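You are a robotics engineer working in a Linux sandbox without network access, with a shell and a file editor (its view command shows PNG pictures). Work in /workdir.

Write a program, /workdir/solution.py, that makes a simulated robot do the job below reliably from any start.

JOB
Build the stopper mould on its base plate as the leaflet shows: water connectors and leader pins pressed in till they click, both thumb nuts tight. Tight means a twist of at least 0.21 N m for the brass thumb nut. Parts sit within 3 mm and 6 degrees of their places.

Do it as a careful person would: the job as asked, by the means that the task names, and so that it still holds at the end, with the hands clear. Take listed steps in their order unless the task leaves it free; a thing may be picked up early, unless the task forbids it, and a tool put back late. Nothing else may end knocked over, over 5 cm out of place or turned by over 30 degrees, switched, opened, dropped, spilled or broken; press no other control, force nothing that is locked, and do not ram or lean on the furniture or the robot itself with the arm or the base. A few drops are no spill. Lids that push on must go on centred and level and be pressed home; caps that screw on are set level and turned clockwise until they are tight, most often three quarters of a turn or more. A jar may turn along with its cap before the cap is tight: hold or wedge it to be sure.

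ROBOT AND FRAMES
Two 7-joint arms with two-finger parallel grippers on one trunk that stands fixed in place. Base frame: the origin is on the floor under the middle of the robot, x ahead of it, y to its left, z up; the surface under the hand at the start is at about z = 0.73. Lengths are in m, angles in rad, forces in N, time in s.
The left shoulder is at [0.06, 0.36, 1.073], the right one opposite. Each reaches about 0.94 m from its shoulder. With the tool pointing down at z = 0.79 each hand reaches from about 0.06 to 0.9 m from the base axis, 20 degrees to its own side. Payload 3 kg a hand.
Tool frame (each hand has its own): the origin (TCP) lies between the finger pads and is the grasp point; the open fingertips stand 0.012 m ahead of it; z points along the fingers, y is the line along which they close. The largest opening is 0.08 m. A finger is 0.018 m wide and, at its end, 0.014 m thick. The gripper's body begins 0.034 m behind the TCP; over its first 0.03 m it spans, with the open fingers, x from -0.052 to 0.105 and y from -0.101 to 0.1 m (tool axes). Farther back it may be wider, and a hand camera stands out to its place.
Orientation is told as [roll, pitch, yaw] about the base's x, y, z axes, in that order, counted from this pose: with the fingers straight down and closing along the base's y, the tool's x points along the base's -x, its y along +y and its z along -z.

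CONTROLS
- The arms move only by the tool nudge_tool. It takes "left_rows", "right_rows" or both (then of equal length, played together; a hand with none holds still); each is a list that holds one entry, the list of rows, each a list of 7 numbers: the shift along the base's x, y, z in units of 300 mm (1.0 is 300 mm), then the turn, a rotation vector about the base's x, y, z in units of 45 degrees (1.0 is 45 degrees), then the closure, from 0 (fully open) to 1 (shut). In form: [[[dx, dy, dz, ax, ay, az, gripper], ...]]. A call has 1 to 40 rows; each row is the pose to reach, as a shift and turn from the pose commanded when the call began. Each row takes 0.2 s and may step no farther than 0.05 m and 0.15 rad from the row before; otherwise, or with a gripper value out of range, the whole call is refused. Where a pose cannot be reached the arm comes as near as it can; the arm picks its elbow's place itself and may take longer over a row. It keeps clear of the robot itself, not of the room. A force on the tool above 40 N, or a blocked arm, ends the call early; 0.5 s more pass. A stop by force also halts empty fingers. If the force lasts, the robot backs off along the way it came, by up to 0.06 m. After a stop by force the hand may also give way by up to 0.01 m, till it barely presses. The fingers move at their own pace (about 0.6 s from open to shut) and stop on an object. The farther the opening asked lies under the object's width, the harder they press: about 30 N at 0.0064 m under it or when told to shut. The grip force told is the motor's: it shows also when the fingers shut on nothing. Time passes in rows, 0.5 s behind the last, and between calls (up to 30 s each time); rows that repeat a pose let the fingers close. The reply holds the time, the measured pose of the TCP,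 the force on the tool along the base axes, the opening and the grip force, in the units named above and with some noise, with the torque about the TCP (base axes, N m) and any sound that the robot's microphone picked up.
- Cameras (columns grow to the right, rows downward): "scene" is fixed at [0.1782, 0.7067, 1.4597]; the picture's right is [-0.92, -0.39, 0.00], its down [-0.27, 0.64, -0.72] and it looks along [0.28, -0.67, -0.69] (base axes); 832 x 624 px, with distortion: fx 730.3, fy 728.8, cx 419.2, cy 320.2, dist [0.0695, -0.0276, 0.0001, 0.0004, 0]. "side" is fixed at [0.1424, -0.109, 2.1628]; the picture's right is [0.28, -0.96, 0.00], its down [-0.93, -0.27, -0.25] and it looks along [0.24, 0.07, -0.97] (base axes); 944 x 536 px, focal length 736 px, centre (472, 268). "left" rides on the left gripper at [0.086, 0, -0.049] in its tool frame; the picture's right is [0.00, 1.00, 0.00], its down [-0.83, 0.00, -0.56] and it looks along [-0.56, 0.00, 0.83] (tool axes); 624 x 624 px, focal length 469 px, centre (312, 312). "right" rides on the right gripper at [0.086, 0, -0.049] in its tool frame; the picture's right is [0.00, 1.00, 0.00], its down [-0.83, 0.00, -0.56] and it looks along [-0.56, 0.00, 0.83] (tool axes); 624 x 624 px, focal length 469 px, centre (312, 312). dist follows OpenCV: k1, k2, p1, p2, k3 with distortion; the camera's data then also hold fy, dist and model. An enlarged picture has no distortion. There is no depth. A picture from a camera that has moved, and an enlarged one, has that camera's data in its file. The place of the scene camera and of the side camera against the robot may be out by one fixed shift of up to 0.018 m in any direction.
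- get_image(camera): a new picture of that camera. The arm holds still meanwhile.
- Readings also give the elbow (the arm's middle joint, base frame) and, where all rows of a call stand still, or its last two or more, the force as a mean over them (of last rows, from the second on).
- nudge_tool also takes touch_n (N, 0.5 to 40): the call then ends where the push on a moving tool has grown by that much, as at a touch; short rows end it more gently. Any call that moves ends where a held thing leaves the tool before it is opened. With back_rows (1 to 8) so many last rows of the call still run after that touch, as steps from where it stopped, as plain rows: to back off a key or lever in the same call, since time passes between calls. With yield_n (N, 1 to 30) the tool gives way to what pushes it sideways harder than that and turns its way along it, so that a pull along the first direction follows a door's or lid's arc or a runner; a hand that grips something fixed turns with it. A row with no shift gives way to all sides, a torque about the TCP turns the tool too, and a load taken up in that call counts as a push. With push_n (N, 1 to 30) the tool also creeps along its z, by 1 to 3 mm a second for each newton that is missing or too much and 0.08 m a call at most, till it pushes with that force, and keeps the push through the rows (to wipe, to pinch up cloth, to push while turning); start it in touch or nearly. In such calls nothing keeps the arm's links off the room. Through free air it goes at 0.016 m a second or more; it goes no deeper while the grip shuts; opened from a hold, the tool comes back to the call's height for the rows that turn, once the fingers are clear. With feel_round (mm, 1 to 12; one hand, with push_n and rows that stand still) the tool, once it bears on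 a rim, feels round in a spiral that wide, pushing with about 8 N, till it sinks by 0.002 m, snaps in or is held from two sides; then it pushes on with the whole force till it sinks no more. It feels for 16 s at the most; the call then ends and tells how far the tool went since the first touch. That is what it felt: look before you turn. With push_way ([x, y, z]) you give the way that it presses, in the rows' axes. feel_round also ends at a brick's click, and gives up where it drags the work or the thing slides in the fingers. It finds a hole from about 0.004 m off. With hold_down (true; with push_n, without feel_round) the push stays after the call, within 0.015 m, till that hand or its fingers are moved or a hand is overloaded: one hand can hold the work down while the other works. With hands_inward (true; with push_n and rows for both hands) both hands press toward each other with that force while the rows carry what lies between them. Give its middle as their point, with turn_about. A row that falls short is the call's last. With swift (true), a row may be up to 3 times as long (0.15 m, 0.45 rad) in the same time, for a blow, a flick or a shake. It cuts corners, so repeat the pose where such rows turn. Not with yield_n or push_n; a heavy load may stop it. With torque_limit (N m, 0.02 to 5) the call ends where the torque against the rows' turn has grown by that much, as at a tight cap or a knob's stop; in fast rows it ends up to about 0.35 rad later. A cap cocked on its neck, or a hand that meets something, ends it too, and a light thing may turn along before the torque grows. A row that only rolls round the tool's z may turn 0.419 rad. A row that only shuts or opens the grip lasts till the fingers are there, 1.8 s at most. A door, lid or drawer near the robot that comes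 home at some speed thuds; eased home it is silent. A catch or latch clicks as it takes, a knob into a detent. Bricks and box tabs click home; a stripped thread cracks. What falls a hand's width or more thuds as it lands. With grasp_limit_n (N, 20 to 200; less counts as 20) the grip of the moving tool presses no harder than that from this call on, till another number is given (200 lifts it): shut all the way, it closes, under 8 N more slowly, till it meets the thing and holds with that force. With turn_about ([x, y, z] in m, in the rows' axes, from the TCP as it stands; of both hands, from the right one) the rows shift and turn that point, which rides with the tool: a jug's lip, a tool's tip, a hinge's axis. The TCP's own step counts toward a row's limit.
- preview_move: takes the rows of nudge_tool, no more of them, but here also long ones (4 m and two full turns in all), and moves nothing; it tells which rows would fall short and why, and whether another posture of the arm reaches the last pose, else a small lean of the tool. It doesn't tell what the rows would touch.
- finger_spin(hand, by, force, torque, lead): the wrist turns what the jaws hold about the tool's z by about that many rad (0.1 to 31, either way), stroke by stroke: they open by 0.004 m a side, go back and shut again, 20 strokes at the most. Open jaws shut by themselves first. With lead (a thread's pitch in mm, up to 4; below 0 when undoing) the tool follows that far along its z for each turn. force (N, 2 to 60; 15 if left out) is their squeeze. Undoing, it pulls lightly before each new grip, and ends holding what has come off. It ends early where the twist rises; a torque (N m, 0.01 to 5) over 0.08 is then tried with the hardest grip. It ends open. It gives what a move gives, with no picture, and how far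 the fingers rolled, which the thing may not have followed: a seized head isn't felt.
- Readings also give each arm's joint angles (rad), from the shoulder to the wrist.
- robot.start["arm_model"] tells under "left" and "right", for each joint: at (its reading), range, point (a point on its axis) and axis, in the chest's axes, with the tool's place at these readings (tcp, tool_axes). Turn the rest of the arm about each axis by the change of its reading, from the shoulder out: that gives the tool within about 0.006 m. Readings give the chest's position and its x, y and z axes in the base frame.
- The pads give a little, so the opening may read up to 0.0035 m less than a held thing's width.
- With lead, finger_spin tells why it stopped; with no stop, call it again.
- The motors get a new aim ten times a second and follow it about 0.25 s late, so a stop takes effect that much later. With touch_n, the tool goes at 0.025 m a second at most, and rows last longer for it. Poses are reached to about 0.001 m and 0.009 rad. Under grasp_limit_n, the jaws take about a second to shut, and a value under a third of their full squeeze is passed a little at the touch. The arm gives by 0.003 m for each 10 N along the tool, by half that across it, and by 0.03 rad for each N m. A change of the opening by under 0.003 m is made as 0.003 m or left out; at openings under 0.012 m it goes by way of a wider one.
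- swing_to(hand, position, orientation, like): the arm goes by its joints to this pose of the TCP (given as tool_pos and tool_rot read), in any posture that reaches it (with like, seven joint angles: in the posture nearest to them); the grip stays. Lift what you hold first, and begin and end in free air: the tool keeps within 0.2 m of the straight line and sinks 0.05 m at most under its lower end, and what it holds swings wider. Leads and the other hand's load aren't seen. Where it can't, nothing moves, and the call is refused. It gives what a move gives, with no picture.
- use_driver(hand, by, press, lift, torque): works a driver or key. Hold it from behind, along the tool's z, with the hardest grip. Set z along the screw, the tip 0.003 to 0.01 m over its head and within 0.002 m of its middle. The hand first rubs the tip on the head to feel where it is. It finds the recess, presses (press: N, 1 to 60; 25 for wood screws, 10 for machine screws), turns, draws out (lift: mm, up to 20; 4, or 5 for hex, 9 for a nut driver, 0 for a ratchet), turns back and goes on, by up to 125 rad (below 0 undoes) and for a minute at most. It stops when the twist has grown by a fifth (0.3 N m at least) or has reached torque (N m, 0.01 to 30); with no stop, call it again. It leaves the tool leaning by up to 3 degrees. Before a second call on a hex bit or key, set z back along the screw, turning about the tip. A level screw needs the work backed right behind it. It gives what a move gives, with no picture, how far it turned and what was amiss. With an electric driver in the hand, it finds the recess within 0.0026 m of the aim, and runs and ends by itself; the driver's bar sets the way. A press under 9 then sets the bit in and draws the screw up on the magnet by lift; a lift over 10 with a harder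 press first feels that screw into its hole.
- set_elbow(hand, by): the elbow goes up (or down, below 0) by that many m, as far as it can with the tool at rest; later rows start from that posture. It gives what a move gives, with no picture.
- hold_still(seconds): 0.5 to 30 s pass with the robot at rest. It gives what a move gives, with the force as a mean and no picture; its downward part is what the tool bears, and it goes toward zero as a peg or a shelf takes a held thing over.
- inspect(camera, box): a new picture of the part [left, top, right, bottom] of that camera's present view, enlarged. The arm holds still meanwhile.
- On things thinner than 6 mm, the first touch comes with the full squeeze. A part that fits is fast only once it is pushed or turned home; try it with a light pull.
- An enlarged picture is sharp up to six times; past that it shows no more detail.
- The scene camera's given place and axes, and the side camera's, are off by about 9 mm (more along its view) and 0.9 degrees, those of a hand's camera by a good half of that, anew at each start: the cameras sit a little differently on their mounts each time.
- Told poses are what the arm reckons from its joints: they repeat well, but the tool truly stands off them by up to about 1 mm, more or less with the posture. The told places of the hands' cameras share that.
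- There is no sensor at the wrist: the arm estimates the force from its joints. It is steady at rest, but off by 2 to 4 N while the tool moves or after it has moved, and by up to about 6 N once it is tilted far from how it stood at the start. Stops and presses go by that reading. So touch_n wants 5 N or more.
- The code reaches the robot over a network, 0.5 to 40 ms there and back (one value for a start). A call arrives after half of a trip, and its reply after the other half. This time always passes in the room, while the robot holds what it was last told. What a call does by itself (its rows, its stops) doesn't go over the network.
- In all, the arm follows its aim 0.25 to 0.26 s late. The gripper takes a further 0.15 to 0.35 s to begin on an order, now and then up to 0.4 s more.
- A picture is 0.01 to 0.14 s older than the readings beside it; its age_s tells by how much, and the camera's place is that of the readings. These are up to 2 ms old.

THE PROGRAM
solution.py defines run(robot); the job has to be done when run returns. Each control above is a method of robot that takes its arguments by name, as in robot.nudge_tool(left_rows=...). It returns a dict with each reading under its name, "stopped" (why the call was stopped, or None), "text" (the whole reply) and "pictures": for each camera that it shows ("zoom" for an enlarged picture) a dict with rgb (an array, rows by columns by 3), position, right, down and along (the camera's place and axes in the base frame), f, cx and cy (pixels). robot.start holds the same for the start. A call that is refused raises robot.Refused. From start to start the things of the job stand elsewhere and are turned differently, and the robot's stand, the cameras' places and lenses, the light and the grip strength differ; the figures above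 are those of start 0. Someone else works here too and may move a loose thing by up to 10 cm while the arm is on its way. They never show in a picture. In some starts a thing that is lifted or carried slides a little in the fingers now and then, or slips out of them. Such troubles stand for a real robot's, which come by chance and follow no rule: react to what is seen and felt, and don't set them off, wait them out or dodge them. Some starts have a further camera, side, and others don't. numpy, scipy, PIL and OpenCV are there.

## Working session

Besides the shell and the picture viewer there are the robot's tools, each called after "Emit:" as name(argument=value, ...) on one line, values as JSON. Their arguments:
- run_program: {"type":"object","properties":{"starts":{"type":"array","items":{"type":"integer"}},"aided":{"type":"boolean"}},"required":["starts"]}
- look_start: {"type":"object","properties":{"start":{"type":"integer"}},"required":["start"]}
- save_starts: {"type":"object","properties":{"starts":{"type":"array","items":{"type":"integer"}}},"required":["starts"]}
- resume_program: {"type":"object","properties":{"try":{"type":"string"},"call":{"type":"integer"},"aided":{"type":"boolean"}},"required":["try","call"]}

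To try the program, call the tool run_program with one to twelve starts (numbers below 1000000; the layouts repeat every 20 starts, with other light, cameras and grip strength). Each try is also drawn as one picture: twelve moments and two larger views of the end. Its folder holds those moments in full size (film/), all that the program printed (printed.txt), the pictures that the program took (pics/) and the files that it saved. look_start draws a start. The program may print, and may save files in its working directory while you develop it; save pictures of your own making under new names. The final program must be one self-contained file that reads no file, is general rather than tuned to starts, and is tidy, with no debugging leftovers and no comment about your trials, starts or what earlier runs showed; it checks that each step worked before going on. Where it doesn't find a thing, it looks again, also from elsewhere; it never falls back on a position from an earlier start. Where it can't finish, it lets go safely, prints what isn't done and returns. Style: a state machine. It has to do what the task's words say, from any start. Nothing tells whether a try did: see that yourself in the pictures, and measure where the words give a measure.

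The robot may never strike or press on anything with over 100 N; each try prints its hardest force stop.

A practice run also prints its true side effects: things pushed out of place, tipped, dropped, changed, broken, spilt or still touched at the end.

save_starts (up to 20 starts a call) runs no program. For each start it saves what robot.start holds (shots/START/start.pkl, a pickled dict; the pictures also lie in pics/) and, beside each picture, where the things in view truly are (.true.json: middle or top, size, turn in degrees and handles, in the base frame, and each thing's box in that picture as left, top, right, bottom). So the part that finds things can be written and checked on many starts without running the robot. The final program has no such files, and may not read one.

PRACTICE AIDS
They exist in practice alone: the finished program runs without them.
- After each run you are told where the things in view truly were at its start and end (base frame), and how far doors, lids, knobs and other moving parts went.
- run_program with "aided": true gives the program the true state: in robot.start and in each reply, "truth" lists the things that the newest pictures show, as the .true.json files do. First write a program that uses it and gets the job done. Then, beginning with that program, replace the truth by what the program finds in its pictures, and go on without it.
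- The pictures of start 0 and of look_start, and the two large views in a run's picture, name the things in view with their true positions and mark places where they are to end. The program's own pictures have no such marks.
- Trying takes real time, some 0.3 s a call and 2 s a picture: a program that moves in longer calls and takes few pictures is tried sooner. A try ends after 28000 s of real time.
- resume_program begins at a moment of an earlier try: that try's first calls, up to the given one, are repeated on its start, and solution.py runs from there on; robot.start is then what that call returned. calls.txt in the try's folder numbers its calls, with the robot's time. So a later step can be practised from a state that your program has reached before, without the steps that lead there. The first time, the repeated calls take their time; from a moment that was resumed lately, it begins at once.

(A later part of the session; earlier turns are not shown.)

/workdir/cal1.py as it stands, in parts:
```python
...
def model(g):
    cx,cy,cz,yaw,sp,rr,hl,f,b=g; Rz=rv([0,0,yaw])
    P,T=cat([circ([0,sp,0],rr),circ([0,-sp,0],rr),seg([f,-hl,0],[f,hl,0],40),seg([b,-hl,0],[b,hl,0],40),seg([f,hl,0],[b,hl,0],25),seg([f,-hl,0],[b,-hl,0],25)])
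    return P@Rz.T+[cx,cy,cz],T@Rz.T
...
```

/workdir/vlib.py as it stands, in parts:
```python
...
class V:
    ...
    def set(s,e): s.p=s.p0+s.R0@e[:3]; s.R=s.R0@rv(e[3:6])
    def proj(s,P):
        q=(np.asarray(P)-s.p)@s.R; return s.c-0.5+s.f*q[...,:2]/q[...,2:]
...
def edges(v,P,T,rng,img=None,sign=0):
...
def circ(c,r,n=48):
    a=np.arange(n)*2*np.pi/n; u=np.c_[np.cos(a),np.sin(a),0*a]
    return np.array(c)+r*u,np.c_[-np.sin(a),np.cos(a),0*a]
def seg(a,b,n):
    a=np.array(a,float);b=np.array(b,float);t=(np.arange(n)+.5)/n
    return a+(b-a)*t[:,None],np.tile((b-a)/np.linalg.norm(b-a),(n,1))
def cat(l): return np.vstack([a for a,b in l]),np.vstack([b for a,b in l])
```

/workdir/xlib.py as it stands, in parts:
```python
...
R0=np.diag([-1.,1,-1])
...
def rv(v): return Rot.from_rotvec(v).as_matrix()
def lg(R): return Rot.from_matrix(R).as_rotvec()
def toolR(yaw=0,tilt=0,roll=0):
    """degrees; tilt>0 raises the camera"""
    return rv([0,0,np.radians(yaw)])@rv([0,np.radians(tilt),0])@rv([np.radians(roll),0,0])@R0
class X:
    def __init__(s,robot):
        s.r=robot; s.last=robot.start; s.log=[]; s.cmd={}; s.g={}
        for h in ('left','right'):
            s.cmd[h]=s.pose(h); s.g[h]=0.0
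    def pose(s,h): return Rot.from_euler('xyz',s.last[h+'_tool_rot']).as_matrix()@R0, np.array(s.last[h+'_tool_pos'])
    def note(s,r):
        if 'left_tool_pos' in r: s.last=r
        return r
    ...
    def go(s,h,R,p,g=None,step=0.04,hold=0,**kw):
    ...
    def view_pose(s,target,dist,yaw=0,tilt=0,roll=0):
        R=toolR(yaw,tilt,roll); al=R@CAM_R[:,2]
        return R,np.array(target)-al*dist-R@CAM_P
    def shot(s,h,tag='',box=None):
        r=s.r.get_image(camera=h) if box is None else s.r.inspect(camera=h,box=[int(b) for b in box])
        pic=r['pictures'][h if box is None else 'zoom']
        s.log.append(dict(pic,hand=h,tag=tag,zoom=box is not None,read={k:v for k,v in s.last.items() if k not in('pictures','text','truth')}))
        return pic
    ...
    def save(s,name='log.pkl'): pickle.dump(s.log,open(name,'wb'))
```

View /workdir/v/m1.png

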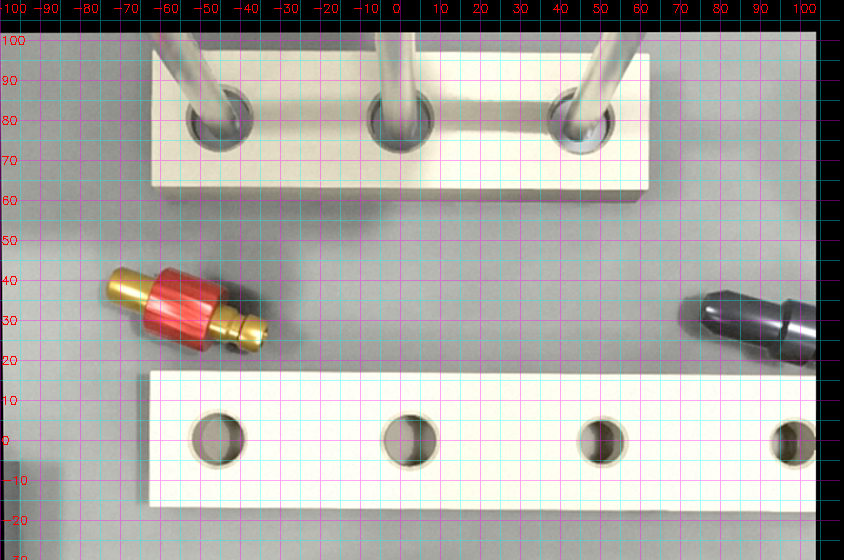

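```bash
cd /workdir; cat > t.py <<'E'
import pickle
for c in pickle.load(open('runs/004_start0/log.pkl','rb'))[:36]:
    h=c['hand'];r=c['read'];print(h[0],r[h+'_tool_pos'],r[h+'_tool_rot'],r[h+'_joint angles'],r[h+'_elbow'][2])
E
python3 t.py
```

```text
l [0.5302, 0.0098, 0.9615] [0.0, 0.347, 0.002] [0.435, 0.4, 0.166, 1.784, 0.138, 1.257, 0.539] 1.3329
l [0.5397, 0.0575, 0.9572] [-0.002, 0.171, -1.576] [0.323, 0.251, 0.288, 2.04, -0.255, 0.974, -0.813] 1.359
l [0.5163, -0.0304, 0.9573] [0.002, 0.18, 1.051] [0.571, 0.279, 0.105, 2.019, 0.202, 0.829, 1.585] 1.354
l [0.539, -0.001, 0.9565] [-0.004, 0.178, 2.22] [1.897, 1.398, -1.663, 2.032, 1.529, 1.487, 2.073] 1.135
l [0.4535, 0.2143, 0.9265] [-0.002, 0.595, -0.009] [1.609, 1.059, -1.524, 2.138, 0.892, 1.806, -0.45] 1.2242
l [0.3151, 0.214, 0.8964] [0.002, -0.211, 0.007] [2.765, 1.536, -1.62, 3.033, 1.573, 1.337, -0.269] 1.0879
l [0.5526, 0.2656, 0.9224] [-0.004, 0.592, -0.01] [1.243, 1.164, -1.44, 1.806, 0.913, 1.881, -0.52] 1.1878
l [0.3846, 0.2657, 0.8904] [0.004, -0.38, -0.004] [2.45, 1.37, -1.536, 2.978, 1.785, 1.044, -0.604] 1.133
l [0.6453, 0.3245, 0.9301] [0.0, 0.594, -0.003] [0.866, 1.229, -1.365, 1.382, 0.92, 1.974, -0.499] 1.163
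l [0.4763, 0.3254, 0.8905] [0.005, -0.382, -0.003] [1.925, 1.246, -1.539, 2.738, 1.784, 1.007, -0.93] 1.172
l [0.4763, 0.3254, 0.8905] [0.005, -0.382, -0.003] [1.925, 1.246, -1.539, 2.738, 1.784, 1.007, -0.93] 1.172
l [0.7332, 0.271, 0.9209] [-0.003, 0.555, -0.01] [0.433, 1.346, -1.182, 0.578, 1.063, 2.107, -0.124] 1.1129
l [0.5735, 0.2687, 0.8897] [-0.002, -0.38, 0.002] [1.71, 1.148, -1.436, 2.412, 1.662, 0.881, -0.784] 1.193
l [0.5107, 0.4013, 0.9414] [-0.001, 0.595, -0.002] [1.161, 1.031, -1.471, 2.009, 0.71, 1.719, -0.717] 1.228
l [0.3637, 0.4009, 0.9031] [0.002, -0.257, 0.002] [2.077, 1.162, -1.792, 3.033, 1.543, 1.049, -1.054] 1.215
l [0.6974, 0.0941, 0.9186] [0.0, 0.545, 0.003] [0.614, 1.326, -1.061, 0.538, 1.101, 2.073, 0.176] 1.1101
l [0.4712, 0.0453, 0.9207] [-0.007, 0.587, 0.0] [1.606, 1.009, -1.349, 1.838, 1.018, 1.831, -0.08] 1.2262
l [0.6131, 0.08, 0.9924] [-0.003, 0.595, -0.005] [1.059, 1.058, -1.218, 1.187, 0.962, 2.07, -0.01] 1.203
l [0.4261, 0.0803, 0.9287] [-0.005, -0.529, 0.001] [2.494, 1.319, -1.525, 2.618, 1.564, 0.806, -0.148] 1.148
l [0.4261, 0.0803, 0.9287] [-0.005, -0.529, 0.001] [2.494, 1.319, -1.525, 2.618, 1.564, 0.806, -0.148] 1.148
l [0.5446, 0.0444, 0.9283] [-0.005, 0.59, -0.007] [1.332, 1.035, -1.229, 1.536, 0.986, 1.887, -0.035] 1.21
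l [0.4359, 0.0451, 0.921] [-0.005, -0.002, 0.0] [2.178, 1.079, -1.573, 2.321, 1.201, 1.241, -0.084] 1.2229
r [0.5242, -0.1937, 0.9287] [-0.004, 0.597, -0.002] [0.086, 0.367, 0.215, 1.936, 0.094, 1.422, 0.267] 1.339
r [0.3563, -0.1944, 0.8904] [-0.002, -0.388, -0.002] [0.712, -0.267, -0.38, 2.965, -1.337, 0.229, 1.618] 1.3981
r [0.4349, -0.1701, 0.9245] [0.009, 0.59, 0.008] [1.251, 0.257, -0.894, 2.231, 0.384, 1.354, 0.108] 1.3661
r [0.2957, -0.1695, 0.896] [-0.002, -0.211, -0.002] [1.356, -0.579, -0.887, 3.032, -1.122, 0.611, 1.501] 1.3661
r [0.6852, -0.4068, 0.9262] [0.007, 0.595, 0.003] [2.538, -1.049, -2.197, 1.145, -0.653, 1.887, 0.269] 1.189
r [0.5155, -0.4076, 0.891] [0.0, -0.383, 0.0] [1.452, -0.468, -1.784, 2.613, -1.415, 0.3, 0.913] 1.3471
r [0.7189, -0.225, 0.9481] [0.007, 0.532, 0.005] [2.85, -1.3, -1.854, 0.792, -0.92, 2.037, 0.52] 1.135
r [0.5636, -0.2121, 0.908] [-0.003, -0.384, -0.002] [1.943, -1.094, -1.63, 2.407, -1.679, 1.058, 1.314] 1.2141
r [0.5636, -0.2121, 0.908] [-0.003, -0.384, -0.002] [1.943, -1.094, -1.63, 2.407, -1.679, 1.058, 1.314] 1.2141
r [0.5636, -0.2121, 0.908] [-0.003, -0.384, -0.002] [1.943, -1.094, -1.63, 2.407, -1.679, 1.058, 1.314] 1.2141
r [0.6531, -0.2162, 0.9273] [0.002, 0.592, 0.002] [2.594, -1.253, -1.806, 1.278, -0.822, 1.909, 0.709] 1.1531
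r [0.4839, -0.215, 0.8902] [-0.002, -0.386, -0.005] [1.803, -1.025, -1.588, 2.637, -1.735, 1.004, 1.452] 1.2362
l [0.5202, 0.2128, 1.0934] [0.002, -0.979, -1.576] [2.3, 0.262, -2.361, 2.353, 1.19, 1.403, -2.164] 1.3928
l [0.5202, 0.2128, 1.0934] [0.002, -0.979, -1.576] [2.3, 0.262, -2.361, 2.353, 1.19, 1.403, -2.164] 1.3928
```

```bash
mkdir -p /workdir/src; cd /workdir; cat > src/a_geom.py <<'E'
"""Builds the stopper mould on its base plate, following the leaflet.

Lengths are in metres unless a name or comment says mm; poses are 4 x 4 matrices.
"""
import itertools
from dataclasses import dataclass, field

import cv2
import numpy as np
from scipy.optimize import least_squares
from scipy.spatial.transform import Rotation

MM = 0.001
DEG = np.pi / 180
X, Y, Z = np.eye(3)


# ---------------------------------------------------------------- geometry

def rotation(vector):
    return cv2.Rodrigues(np.asarray(vector, float))[0]


def rotation_vector(matrix):
    return Rotation.from_matrix(matrix).as_rotvec()


def pose(turn=None, place=(0, 0, 0)):
    result = np.eye(4)
    if turn is not None:
        result[:3, :3] = turn
    result[:3, 3] = place
    return result


def shift(x=0.0, y=0.0, z=0.0):
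    return pose(None, (x, y, z))


def spin(axis, angle):
    return pose(rotation(axis * angle))


def inverse(frame):
    return pose(frame[:3, :3].T, -frame[:3, :3].T @ frame[:3, 3])


def carry(frame, points):
    return np.asarray(points) @ frame[:3, :3].T + frame[:3, 3]


def unit(vectors):
    return vectors / (np.linalg.norm(vectors, axis=-1, keepdims=True) + 1e-12)


def heading(frame, axis=0):
    return np.arctan2(frame[1, axis], frame[0, axis])


def gap(a, b):
    """Distance and angle between two poses."""
    return (np.linalg.norm(a[:3, 3] - b[:3, 3]),
            np.linalg.norm(rotation_vector(a[:3, :3] @ b[:3, :3].T)))


def align(a, b):
    """The smallest rotation that takes direction a to direction b."""
    axis = np.cross(a, b)
    return rotation(unit(axis) * np.arctan2(np.linalg.norm(axis), np.dot(a, b)))


DOWNWARD = pose(np.diag([-1.0, 1.0, -1.0]))


def tool_down(place, yaw=0.0, lean=0.0):
    """The tool pointing down; a positive lean raises its camera."""
    return shift(*place) @ spin(Z, yaw) @ spin(Y, lean) @ DOWNWARD

E
cat > src/kin.py <<'E'

class Kinematics:
    """One arm's joints, from the model that the robot tells."""

    EASY = np.array([0.3, 0.2, 0.0, 2.0, 0.0, 1.2, -0.8])
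    STIFFNESS = np.array([0.25, 0.1, 1.0, 0.1, 0.3, 0.15, 0.05])
    MARGIN = 0.08

    def __init__(self, model, chest):
        self.zero = np.array(model["at"])
        self.low, self.high = np.array(model["range"]).T
        self.points = np.array(model["point"]) + chest
        self.axes = unit(np.array(model["axis"]))
        turn = Rotation.from_matrix(np.array(model["tool_axes"]).T).as_matrix()
        self.tool = pose(turn, np.array(model["tcp"]) + chest)

    def forward(self, joints):
        """The tool's pose, and each joint's point and axis."""
        turn, place = np.eye(3), np.zeros(3)
        points, axes = np.zeros((7, 3)), np.zeros((7, 3))
        for i, angle in enumerate(joints - self.zero):
            points[i], axes[i] = turn @ self.points[i] + place, turn @ self.axes[i]
            turn = turn @ rotation(self.axes[i] * angle)
            place = points[i] - turn @ self.points[i]
        return pose(turn, place) @ self.tool, points, axes

    def follow(self, goal, joints, relax=0.0):
        """Joint angles near the given ones that reach the goal, or None."""
        low, high = self.low + self.MARGIN, self.high - self.MARGIN
        joints = np.clip(joints, low, high)
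        for step in range(40):
            tool, points, axes = self.forward(joints)
            error = np.r_[goal[:3, 3] - tool[:3, 3],
                          0.3 * cv2.Rodrigues(goal[:3, :3] @ tool[:3, :3].T)[0][:, 0]]
            pull = relax * self.STIFFNESS * (self.EASY - joints) * (step < 20)
            if np.linalg.norm(error) < 3e-4 and not pull.any():
                return joints
            jacobian = np.vstack([np.cross(axes, tool[:3, 3] - points).T, 0.3 * axes.T])
            free = np.ones(7)
            for _ in range(2):
                active = jacobian * free
                change = pull * free + active.T @ np.linalg.solve(
                    active @ active.T + 2e-4 * np.eye(6), error - active @ pull)
                free = free * ((joints + change > low) & (joints + change < high))
                if free.all():
                    break
            joints = np.clip(joints + change * min(1, 0.5 / (np.abs(change).max() + 1e-9)), low, high)
        return None

    def strain(self, joints):
        """How far a posture is from an easy one, and how near the joints' ends."""
        room = np.minimum(joints - self.low, self.high - joints)
        return (self.STIFFNESS @ (joints - self.EASY) ** 2
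                + 8 * np.sum(np.maximum(0.4 - room, 0) ** 2) + 3 * max(0.9 - joints[3], 0))

    def solve(self, goal):
        """The easiest posture that reaches the goal, or None."""
        offset = goal[:2, 3] - self.points[0, :2]
        swing = np.arctan2(offset[1], offset[0]) * self.axes[0, 2]
        found = []
        for forearm in (0.0,) if goal[2, 2] < -0.9 else (0.0, 1.2, -1.2):
            seed = np.array([swing, 0.3, 0.0, 2.0, forearm, 1.2, -0.8])
            tool, _, axes = self.forward(seed)
            rest = tool[:3, :3].T @ align(goal[:3, 2], tool[:3, 2]) @ goal[:3, 0]
            seed[6] += np.arctan2(rest[1], rest[0]) * np.sign(axes[6] @ tool[:3, 2])
            joints = self.follow(goal, seed, relax=0.5)
            if joints is not None:
                found.append(joints)
        return min(found, key=self.strain, default=None)

E
cat > t.py <<'E'
exec(open('src/a_geom.py').read()); exec(open('src/kin.py').read())
import pickle,time
np.set_printoptions(precision=2,suppress=True,linewidth=150)
d=pickle.load(open('shots/0/start.pkl','rb'))
K={h:Kinematics(d['arm_model'][h],np.array(d['chest position'])) for h in ('left','right')}
E=[]
for c in pickle.load(open('runs/004_start0/log.pkl','rb'))[:36]:
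    h=c['hand'];r=c['read'];T=K[h].forward(np.array(r[h+'_joint angles']))[0];E.append(T[:3,3]-r[h+'_tool_pos'])
print(np.abs(E).max(0)*1e3)
t=time.time()
for h in K:
  for p in ([0.56,0,0.8],[0.23,-0.34,0.75],[0.77,-0.18,0.75],[0.22,0,0.75]):
    o=[]
    for yaw in range(-180,180,30):
        q=K[h].solve(tool_down(p,yaw*DEG)); o.append(np.nan if q is None else K[h].strain(q))
    print(h,p,np.array(o))
print((time.time()-t)/96)
for h,s in (('left',-1),('right',1)):
    print(K[h].solve(tool_down([0.45,0,1.0],s*90*DEG,-45*DEG)))
E
python3 t.py
cat > ex3.py <<'E'
def run(robot):
    np.set_printoptions(precision=4,suppress=True,linewidth=150)
    x=X_(robot); d=robot.start
    K={h:Kinematics(d['arm_model'][h],np.array(d['chest position'])) for h in ('left','right')}
    def swing(h,T):
        q=K[h].solve(T); e=Rot.from_matrix(T[:3,:3]@R0).as_euler('xyz')
        try: r=x.note(robot.swing_to(hand=h,position=T[:3,3].tolist(),orientation=e.tolist(),like=q.tolist()))
        except robot.Refused as ex: print('refused',ex); return
        x.cmd[h]=(T[:3,:3],T[:3,3]); Rm,pm=x.pose(h)
        print(r['time_s'],'swing',h,np.round((pm-T[:3,3])*1e3,1),np.round(lg(Rm@T[:3,:3].T)*1e3),np.round(np.array(r[h+'_joint angles'])-q,2),r['stopped'],[l for l in r['text'].split('\n') if not l.startswith(('left','right','chest','time'))])
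    def settle(h,T,n):
        for k in range(n):
            Rm,pm=x.pose(h); Rc,pc=x.cmd[h]
            x.go(h,T[:3,:3]@Rm.T@Rc,pc+T[:3,3]-pm); Rm,pm=x.pose(h); print('    err',np.round((pm-T[:3,3])*1e3,1),np.round(lg(Rm@T[:3,:3].T)*1e3))
    swing('right',tool_down([0.45,-0.5,1.05]))
    swing('left',tool_down([0.5,0.0,0.95],150*DEG))
    swing('left',tool_down([0.5,0.0,0.95],-150*DEG))
    swing('left',tool_down([0.505,0.01,0.95],0))
    T=tool_down([0.505,0.01,0.78]); x.go('left',T[:3,:3],T[:3,3],g=1); settle('left',T,4)
    r=x.go('left',T[:3,:3],[0.505,0.01,0.75],touch_n=6,step=0.002); print(r['text'])
    x.note(robot.hold_still(seconds=1)); print(x.last['left_tool_pos'],x.last['left_force'])
    R,p=x.cmd['left']; x.go('left',R,p); x.go('left',R,p-[0,0,0.002]); x.go('left',R,p-[0,0,0.004]); x.go('left',R,p-[0,0,0.006]); x.go('left',R,p+[0,0,0.02])
    r=x.go('left',R,p+[0,0,0.02],hold=15,push_n=15); print(r['text'][-300:])
    x.go('left',R,p+[0,0,0.2],g=0.7)
    C=np.array([0.45,0,1.02])
    G=tool_down(C,90*DEG,-45*DEG); 
    def recv(a): return G@shift(-a,0,0.0045)@spin(Y,90*DEG)@spin(Z,np.pi)
    print(recv(0.023))
    swing('left',recv(0.09)); swing('right',G); x.go('right',G[:3,:3],G[:3,3],g=0.78)
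    for a in (0.05,0.03,0.023):
        T=recv(a); x.go('left',T[:3,:3],T[:3,3],step=0.01)
    x.shot('left'); x.shot('right'); robot.get_image(camera='scene')
E
(cat src/a_geom.py src/kin.py; sed 's/class X:/class X_:/' xlib.py; cat ex3.py) > solution.py
```

```text
[0.74 1.09 0.95]
left [0.56, 0, 0.8] [0.24 0.16 0.12 0.1  0.11 0.14 0.2  0.29 0.41 1.49 0.92 0.34]
left [0.23, -0.34, 0.75] [0.41 0.38 0.37 0.39 0.43 0.51 0.61 1.14 1.9  0.68 0.56 0.47]
left [0.77, -0.18, 0.75] [nan nan nan nan nan nan nan nan nan nan nan nan]
left [0.22, 0, 0.75] [0.45 0.42 0.41 0.43 0.47 0.54 0.63 0.75 1.65 0.7  0.59 0.51]
right [0.56, 0, 0.8] [0.24 0.34 0.92 1.49 0.41 0.29 0.2  0.14 0.11 0.1  0.12 0.16]
right [0.23, -0.34, 0.75] [nan nan nan nan nan nan nan nan nan nan nan nan]
right [0.77, -0.18, 0.75] [0.36 0.64 2.14 0.57 0.35 0.26 0.19 0.15 0.14 0.15 0.19 0.26]
right [0.22, 0, 0.75] [0.45 0.51 0.59 0.7  1.65 0.74 0.63 0.53 0.47 0.43 0.41 0.42]
0.00435811032851537
[ 0.59 -0.05  0.06  2.44  1.28  0.63 -1.96]
[ 0.59 -0.05  0.06  2.44  1.28  0.63 -1.96]
```

Emit:
run_program(starts=[0], aided=true)

```text
start 0: the program ran to its end; ended at 45 s after 27 calls; force stops 0; side effects: none; picture: runs/005_start0/film.png
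truly, at the start (base frame, m): black ejector plate middle [0.41, 0.214, 0.737], turned -101.0 degrees; red retainer plate middle [0.511, 0.266, 0.735], turned -90.0 degrees; silver core plate middle [0.603, 0.326, 0.739], turned 97.0 degrees; blue clamp plate middle [0.7, 0.269, 0.735], turned -94.0 degrees; ejector pin middle [0.69, -0.167, 0.779], turned -90.0 degrees; copper core middle [0.482, -0.194, 0.747], turned -138.0 degrees; ejector pin middle [0.69, -0.212, 0.779], turned -90.0 degrees; copper core middle [0.769, -0.179, 0.747], turned -7.0 degrees; ejector pin middle [0.69, -0.257, 0.779], turned -90.0 degrees; copper core middle [0.542, -0.253, 0.747], turned 136.0 degrees; yellow return spring middle [0.417, -0.396, 0.742], turned 70.0 degrees; green riser block middle [0.468, 0.401, 0.755], turned 135.0 degrees; yellow return spring middle [0.392, -0.17, 0.742], turned 40.0 degrees; green riser block middle [0.434, 0.104, 0.755], turned 79.0 degrees; black leader pin middle [0.678, 0.073, 0.738], turned 95.0 degrees; brass thumb nut middle [0.642, -0.406, 0.744], turned -106.0 degrees
truly, at the end (base frame, m): black ejector plate middle [0.41, 0.214, 0.737], turned -101.0 degrees; red retainer plate middle [0.511, 0.266, 0.735], turned -90.0 degrees; silver core plate middle [0.603, 0.326, 0.739], turned 97.0 degrees; blue clamp plate middle [0.7, 0.269, 0.735], turned -94.0 degrees; ejector pin middle [0.69, -0.167, 0.779], turned -90.0 degrees; copper core middle [0.482, -0.194, 0.747], turned -138.0 degrees; ejector pin middle [0.69, -0.212, 0.779], turned -90.0 degrees; copper core middle [0.769, -0.179, 0.747], turned -7.0 degrees; ejector pin middle [0.69, -0.257, 0.779], turned -90.0 degrees; copper core middle [0.542, -0.253, 0.747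], turned 136.0 degrees; yellow return spring middle [0.417, -0.396, 0.742], turned 70.0 degrees; green riser block middle [0.468, 0.401, 0.755], turned 135.0 degrees; yellow return spring middle [0.392, -0.17, 0.742], turned 40.0 degrees; green riser block middle [0.434, 0.104, 0.755], turned 79.0 degrees; black leader pin middle [0.678, 0.073, 0.738], turned 95.0 degrees; brass thumb nut middle [0.642, -0.406, 0.744], turned -106.0 degrees
2.525, -0.052, 0.995, -0.3]
right_elbow: [0.0171, -0.3609, 1.397]
left joints allow a turn about the tool's z of: [5.061, -2.094]
chest position: [0.0001, -0.0002, 1.0729]
chest axes: [[1.0, 0.0, 0.0], [0.0, 1.0, 0.0], [0.0, 0.0, 1.0]]
stopped in row 13 (left hand): the force on the tool changed by as much as was asked; the commanded pose now lies on the row's line, as far along as the tool got
[0.5054, 0.0104, 0.7581] [-0.3, 0.6, -0.8]
23.8 left p=[0.5054 0.0104 0.7581] e=[-0.1  0.  -0.1] w=[0. 0. 0.] F=[-0.2, 0.5, -0.8] T=[0.09, -0.01, -0.09] gw=0.0 gf=22.7  
24.5 left p=[0.5054 0.0104 0.7581] e=[-0.1  0.   1.9] w=[0. 0. 0.] F=[-1.7, 2.0, 3.5] T=[0.08, -0.01, -0.09] gw=0.0 gf=23.3  
25.2 left p=[0.5054 0.0104 0.7581] e=[-0.1  0.   3.9] w=[-0.  2. -0.] F=[-3.2, 3.4, 8.3] T=[0.1, 0.09, -0.08] gw=0.0 gf=23.0  
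26.0 left p=[0.5054 0.0104 0.7581] e=[-0.1  0.   5.9] w=[-0.  2. -0.] F=[-4.8, 4.9, 13.2] T=[0.11, 0.12, -0.12] gw=0.0 gf=23.3  
26.9 left p=[0.5049 0.0101 0.7719] e=[-0.6 -0.3 -6.3] w=[0. 0. 0.] F=[-0.4, -0.9, -1.0] T=[0.25, -0.06, -0.16] gw=0.0 gf=23.5  
30.6 left p=[0.506  0.0103 0.7578] e=[  0.5  -0.1 -20.4] w=[-1.  3.  1.] F=[-5.8, 4.3, 14.2] T=[0.16, 0.1, 0.07] gw=0.0 gf=22.9  
: 0.0
right_joint angles: [-0.218, -0.382, -0.12, 2.525, -0.052, 0.995, -0.3]
right_elbow: [0.0171, -0.3609, 1.397]
left joints allow a turn about the tool's z of: [5.061, -2.094]
chest position: [-0.0002, -0.0001, 1.0729]
chest axes: [[1.0, 0.0, 0.0003], [0.0, 1.0, -0.0001], [-0.0003, 0.0001, 1.0]]
32.3 left p=[0.5054 0.0107 0.9521] e=[-0.1  0.3 -6.1] w=[-2. -2. -1.] F=[0.0, -0.3, -2.7] T=[0.14, -0.06, -0.1] gw=0.0239 gf=0.1  
[[-0.      1.     -0.      0.45  ]
 [ 0.7071  0.     -0.7071  0.0194]
 [-0.7071 -0.     -0.7071  1.0331]
 [ 0.      0.      0.      1.    ]]
36.3 swing left [-0.3 -0.  -0.2] [ 1. -3.  2.] [ 0.04 -0.   -0.04  0.   -0.01 -0.01  0.01] None []
40.0 swing right [-0.3 -0.2 -0.5] [1. 1. 1.] [-0.05  0.    0.05 -0.    0.    0.01 -0.  ] None []
41.3 right p=[ 0.4497 -0.0002  1.0199] e=[-0.3 -0.2 -0.1] w=[1. 1. 1.] F=[-0.4, -0.2, 1.9] T=[-0.2, -0.06, 0.13] gw=0.0176 gf=0.1  
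42.8 left p=[0.45   0.0384 1.0522] e=[ 0.  -0.1  0. ] w=[ 1. -3.  2.] F=[-1.1, 1.6, -0.2] T=[-0.14, 0.04, 0.19] gw=0.0239 gf=0.1  
43.8 left p=[0.4503 0.0248 1.0378] e=[ 0.3  0.4 -0.2] w=[ 1. -1.  1.] F=[-1.9, 2.0, 0.5] T=[-0.08, -0.09, 0.35] gw=0.0239 gf=0.1  
44.5 left p=[0.4497 0.0189 1.0328] e=[-0.3 -0.5 -0.3] w=[ 1. -1.  1.] F=[-2.4, 2.2, 0.0] T=[-0.1, -0.11, 0.4] gw=0.0239 gf=0.2
```

```bash
cd /workdir; cut -c1-330 runs/005*/printed.txt | grep -v -E '^(right_|chest|left_(elbow|joint|grip))' | head -42
```

```text
2.0 swing right [0.6 0.6 0.1] [0. 0. 0.] [ 0.  0. -0. -0.  0. -0.  0.] None []
7.3 swing left [-0.2 -0.2 -0.3] [-2.  0.  0.] [-0.03  0.    0.03  0.   -0.01 -0.    0.  ] None []
9.5 swing left [ 0.4 -0.4 -0.1] [3. 2. 2.] [ 0.04  0.   -0.04 -0.    0.01  0.   -0.  ] None []
13.7 swing left [0.  0.  0.4] [ 2. -2.  2.] [ 0.03 -0.   -0.03  0.    0.   -0.    0.  ] None []
15.2 left p=[0.5047 0.0104 0.7796] e=[-0.3  0.4 -0.4] w=[3. 2. 2.] F=[-0.3, 0.3, -0.6] T=[0.04, -0.04, -0.04] gw=0.0 gf=23.7  
15.9 left p=[0.5048 0.0094 0.7806] e=[-0.5 -0.2  0.2] w=[-1.  0.  4.] F=[-0.3, 0.6, -0.9] T=[0.02, 0.0, -0.06] gw=0.0 gf=23.0  
    err [-0.2 -0.6  0.6] [-4. -2.  2.]
16.6 left p=[0.5055 0.0105 0.7796] e=[ 0.   0.3 -0.2] w=[ 3. -0. -3.] F=[-0.7, 0.4, -1.2] T=[0.02, -0.07, -0.02] gw=0.0 gf=23.4  
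    err [ 0.5  0.5 -0.4] [ 4. -0. -7.]
17.6 left p=[0.5051 0.0095 0.7805] e=[ 0.1 -0.2  0.3] w=[-2. -4. -1.] F=[1.3, 0.3, -1.7] T=[0.11, 0.07, -0.01] gw=0.0 gf=23.0  
    err [ 0.1 -0.5  0.5] [-5. -4.  2.]
18.4 left p=[0.5046 0.0103 0.7793] e=[-0.3  0.1 -0.4] w=[ 0. -4. -0.] F=[0.8, 0.6, -1.9] T=[0.09, -0.01, -0.06] gw=0.0 gf=23.4  
    err [-0.4  0.3 -0.7] [2. 0. 1.]
21.6 left p=[0.5055 0.0104 0.7582] e=[0.5 0.4 8.2] w=[2. 0. 1.] F=[-0.2, 0.6, -0.8] T=[0.07, -0.03, -0.11] gw=0.0 gf=23.1 stopped in row 13 (left hand): the force on the tool changed by as much as was asked; the commanded pose now lies on the row's line, as far along as the tool got 
time_s: 21.6
left_tool_pos: [0.5055, 0.0104, 0.7582]
left_tool_rot: [0.002, 0.0, 0.001]
left_force: [-0.2, 0.6, -0.8]
left_torque: [0.07, -0.03, -0.11]
left joints allow a turn about the tool's z of: [5.061, -2.094]
stopped in row 13 (left hand): the force on the tool changed by as much as was asked; the commanded pose now lies on the row's line, as far along as the tool got
[0.5054, 0.0104, 0.7581] [-0.3, 0.6, -0.8]
23.8 left p=[0.5054 0.0104 0.7581] e=[-0.1  0.  -0.1] w=[0. 0. 0.] F=[-0.2, 0.5, -0.8] T=[0.09, -0.01, -0.09] gw=0.0 gf=22.7  
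24.5 left p=[0.5054 0.0104 0.7581] e=[-0.1  0.   1.9] w=[0. 0. 0.] F=[-1.7, 2.0, 3.5] T=[0.08, -0.01, -0.09] gw=0.0 gf=23.3  
25.2 left p=[0.5054 0.0104 0.7581] e=[-0.1  0.   3.9] w=[-0.  2. -0.] F=[-3.2, 3.4, 8.3] T=[0.1, 0.09, -0.08] gw=0.0 gf=23.0  
26.0 left p=[0.5054 0.0104 0.7581] e=[-0.1  0.   5.9] w=[-0.  2. -0.] F=[-4.8, 4.9, 13.2] T=[0.11, 0.12, -0.12] gw=0.0 gf=23.3  
26.9 left p=[0.5049 0.0101 0.7719] e=[-0.6 -0.3 -6.3] w=[0. 0. 0.] F=[-0.4, -0.9, -1.0] T=[0.25, -0.06, -0.16] gw=0.0 gf=23.5  
30.6 left p=[0.506  0.0103 0.7578] e=[  0.5  -0.1 -20.4] w=[-1.  3.  1.] F=[-5.8, 4.3, 14.2] T=[0.16, 0.1, 0.07] gw=0.0 gf=22.9  
: 0.0
left joints allow a turn about the tool's z of: [5.061, -2.094]
32.3 left p=[0.5054 0.0107 0.9521] e=[-0.1  0.3 -6.1] w=[-2. -2. -1.] F=[0.0, -0.3, -2.7] T=[0.14, -0.06, -0.1] gw=0.0239 gf=0.1  
[[-0.      1.     -0.      0.45  ]
 [ 0.7071  0.     -0.7071  0.0194]
 [-0.7071 -0.     -0.7071  1.0331]
 [ 0.      0.      0.      1.    ]]
36.3 swing left [-0.3 -0.  -0.2] [ 1. -3.  2.] [ 0.04 -0.   -0.04  0.   -0.01 -0.01  0.01] None []
40.0 swing right [-0.3 -0.2 -0.5] [1. 1. 1.] [-0.05  0.    0.05 -0.    0.    0.01 -0.  ] None []
41.3 right p=[ 0.4497 -0.0002  1.0199] e=[-0.3 -0.2 -0.1] w=[1. 1. 1.] F=[-0.4, -0.2, 1.9] T=[-0.2, -0.06, 0.13] gw=0.0176 gf=0.1  
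42.8 left p=[0.45   0.0384 1.0522] e=[ 0.  -0.1  0. ] w=[ 1. -3.  2.] F=[-1.1, 1.6, -0.2] T=[-0.14, 0.04, 0.19] gw=0.0239 gf=0.1  
43.8 left p=[0.4503 0.0248 1.0378] e=[ 0.3  0.4 -0.2] w=[ 1. -1.  1.] F=[-1.9, 2.0, 0.5] T=[-0.08, -0.09, 0.35] gw=0.0239 gf=0.1  
44.5 left p=[0.4497 0.0189 1.0328] e=[-0.3 -0.5 -0.3] w=[ 1. -1.  1.] F=[-2.4, 2.2, 0.0] T=[-0.1, -0.11, 0.4] gw=0.0239 gf=0.2  
```

```bash
cd /workdir; cat > cal2.py <<'E'
exec(open('src/a_geom.py').read()); exec(open('src/kin.py').read())
from vlib import V,edges,circ,seg,cat,rv,pickle
np.set_printoptions(precision=2,suppress=True,linewidth=170)
d=pickle.load(open('shots/0/start.pkl','rb'))
K={h:Kinematics(d['arm_model'][h],np.array(d['chest position'])) for h in ('left','right')}
L=[V(c) for r in ('003','004') for c in pickle.load(open(f'runs/{r}_start0/log.pkl','rb')) if c['tag']=='cal']
for v in L: _,v.pts,v.ax=K[v.hand].forward(np.array(v.read[v.hand+'_joint angles'])); v.Rn,v.pn=v.R0,v.p0
x0=np.load('cal.npy')
def setc(x):
    for v in L:
        k=0 if v.hand=='left' else 1; dq=x[12+7*k:19+7*k]
        v.R0=rv(dq@v.ax)@v.Rn; v.p0=v.pn+dq@np.cross(v.ax,v.pn-v.pts); v.set(x[6*k:6*k+6])
def model(g,v):
    cx,cy,cz,yaw,sp,pw,hl,f,b,ru,gu,rh,gh=g; Rz=rv([0,0,yaw]); c=(v.p-[cx,cy,cz])@Rz
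    l=[circ([pw,sp,0],.013),circ([pw,-sp,0],.013),seg([f,-hl,0],[f,hl,0],40),seg([b,-hl,0],[b,hl,0],40),seg([f,hl,0],[b,hl,0],25),seg([f,-hl,0],[b,-hl,0],25)]
    for u,r,h,rt in ((ru,.005,rh,.004),(gu,.006,gh,.0045)):
        for s in (1,-1):
            o=np.array([0,s*u,0]); t=unit(np.cross(Z,c-o))
            l+=[seg(o+k*r*t+Z*.005,o+k*r*t+Z*(h-.005),12) for k in (1,-1)]+[circ(o+Z*h,rt,12)]
    P,T=cat(l); return P@Rz.T+[cx,cy,cz],T@Rz.T
for sig in (1e-6,0.002):
  x=np.r_[x0[:12],np.zeros(14),0.5595,0.0102,0.7457,-0.008,.034,-.0575,.122,-.078,.044,.086,.05,.1,.048]
  for rng in (4,3,2):
    setc(x); E=[edges(v,*model(x[26:],v),rng) for v in L]
    def res(x):
        setc(x)
        return np.concatenate([(((v.proj(model(x[26:],v)[0])-q)*n).sum(1))[ok] for v,(q,n,ok) in zip(L,E)]+[x[12:26]/sig*1.0]*4)
    x=least_squares(res,x,loss='cauchy',f_scale=0.7,x_scale='jac',max_nfev=12).x
  print(np.median(np.abs(res(x))),x[26:]*1e3); print(x[:12]*1e3); print(x[12:26]*1e3)
  D=[]
  for v,(q,n,ok) in zip(L,E):
    P=model(x[26:],v)[0]
    def r2(d): return ((v.proj((P-x[26:29])@rv([0,0,d[3]]).T+x[26:29]+d[:3])-q)*n).sum(1)[ok]
    D.append(least_squares(r2,np.zeros(4),loss='cauchy',f_scale=0.5,x_scale='jac').x*1e3)
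  print(np.std(D,0),np.abs(D).max(0))
np.save('cal2.npy',x)
E
time python3 cal2.py
```

```text
0.49629709230182517 [560.03  10.28 745.79  -0.1   34.27 -58.51 122.69 -78.69  44.    86.69  50.41 102.59  50.17]
[ -7.82   0.94  -4.29   0.95  12.56   1.1   -1.24  -1.27  -6.62  -2.6    8.39 -12.45]
[-0. -0. -0. -0. -0. -0.  0.  0.  0.  0.  0.  0.  0.  0.]
[0.42 0.49 0.59 1.28] [1.17 1.11 2.56 3.28]
0.2516796952041544 [560.59  10.74 744.71  -2.01  34.05 -57.97 121.98 -78.03  43.82  86.06  50.03 102.25  50.19]
[-7.76  0.89 -1.95  3.   12.76  3.01 -0.91 -0.36 -3.83 -0.5   6.55 -8.19]
[ 2.06 -1.12 -3.11  2.66 -0.64 -4.61 -0.01  0.02  2.09  1.54 -1.2  -2.34 -0.3   0.12]
[0.13 0.16 0.2  0.96] [0.31 0.51 0.56 2.95]
real	0m36.888s
user	0m37.968s
sys	0m0.563s
```

```bash
cd /workdir
cat > ex4.py <<'E'
def run(robot):
    x=X_(robot); d=robot.start
    K={h:Kinematics(d['arm_model'][h],np.array(d['chest position'])) for h in ('left','right')}
    pins=np.mean([t['centre'] for t in d['truth'] if t['name']=='ejector pin'],0); C=np.array([pins[0]-0.13,pins[1]+0.222,0.746])
    def swing(h,T,q=None):
        q=K[h].solve(T); e=Rot.from_matrix(T[:3,:3]@R0).as_euler('xyz')
        try: r=x.note(robot.swing_to(hand=h,position=T[:3,3].tolist(),orientation=e.tolist(),like=q.tolist()))
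        except robot.Refused as ex: print('refused',ex); return False
        if r['stopped']: print(r['stopped'])
        return True
    def view(h,P,dist,yaw,leans,tag):
        for lean in leans:
            R,p=x.view_pose(P,dist,yaw,lean); T=pose(R,p)
            q=K[h].solve(T)
            if q is not None and K[h].strain(q)<2.5 and swing(h,T): x.shot(h,tag); return
            print('skip',h,tag,yaw,lean)
    def over(h,P,leans):
        for lean in leans:
            R=toolR(0,lean); T=pose(R,np.array(P)-R@CAM_P); q=K[h].solve(T)
            if q is not None and K[h].strain(q)<2.5 and swing(h,T): x.shot(h,'survey'); return
            print('skip over',h,lean)
    swing('right',tool_down([0.40,-0.62,1.1]))
    for h,s in (('left',1),('right',-1)):
        if h=='left':
            R=toolR(0,20); swing(h,pose(R,np.array([0.36,0.08,1.2])-R@CAM_P)); x.shot(h,'first')
        B=C-[0.017,0,0]
        for off,yaw,leans in (((-0.03,0.06),0,(25,15)),((0.03,-0.06),0,(-10,5,20)),((0,0.02),70,(10,0)),((0,-0.03),-90,(-5,5)),((0,0.03),-90,(30,20)),((0.02,0),-165,(15,5))):
            view(h,B+[off[0],off[1]*s,0],0.31,yaw*s,leans,'cal')
        for dx,dy in ((0.08,0.18),(0.08,0.40),(-0.12,0.40),(-0.12,0.18)):
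            over(h,[C[0]+dx,C[1]+dy*s,1.09],(20,10,0))
        swing(h,tool_down([0.40,0.62*s,1.1]))
    pickle.dump(dict(views=x.log,truth=d['truth']),open('log.pkl','wb'))
E
(cat src/a_geom.py src/kin.py; sed 's/class X:/class X_:/' xlib.py; cat ex4.py) > solution.py
```

```text
(no output)
```

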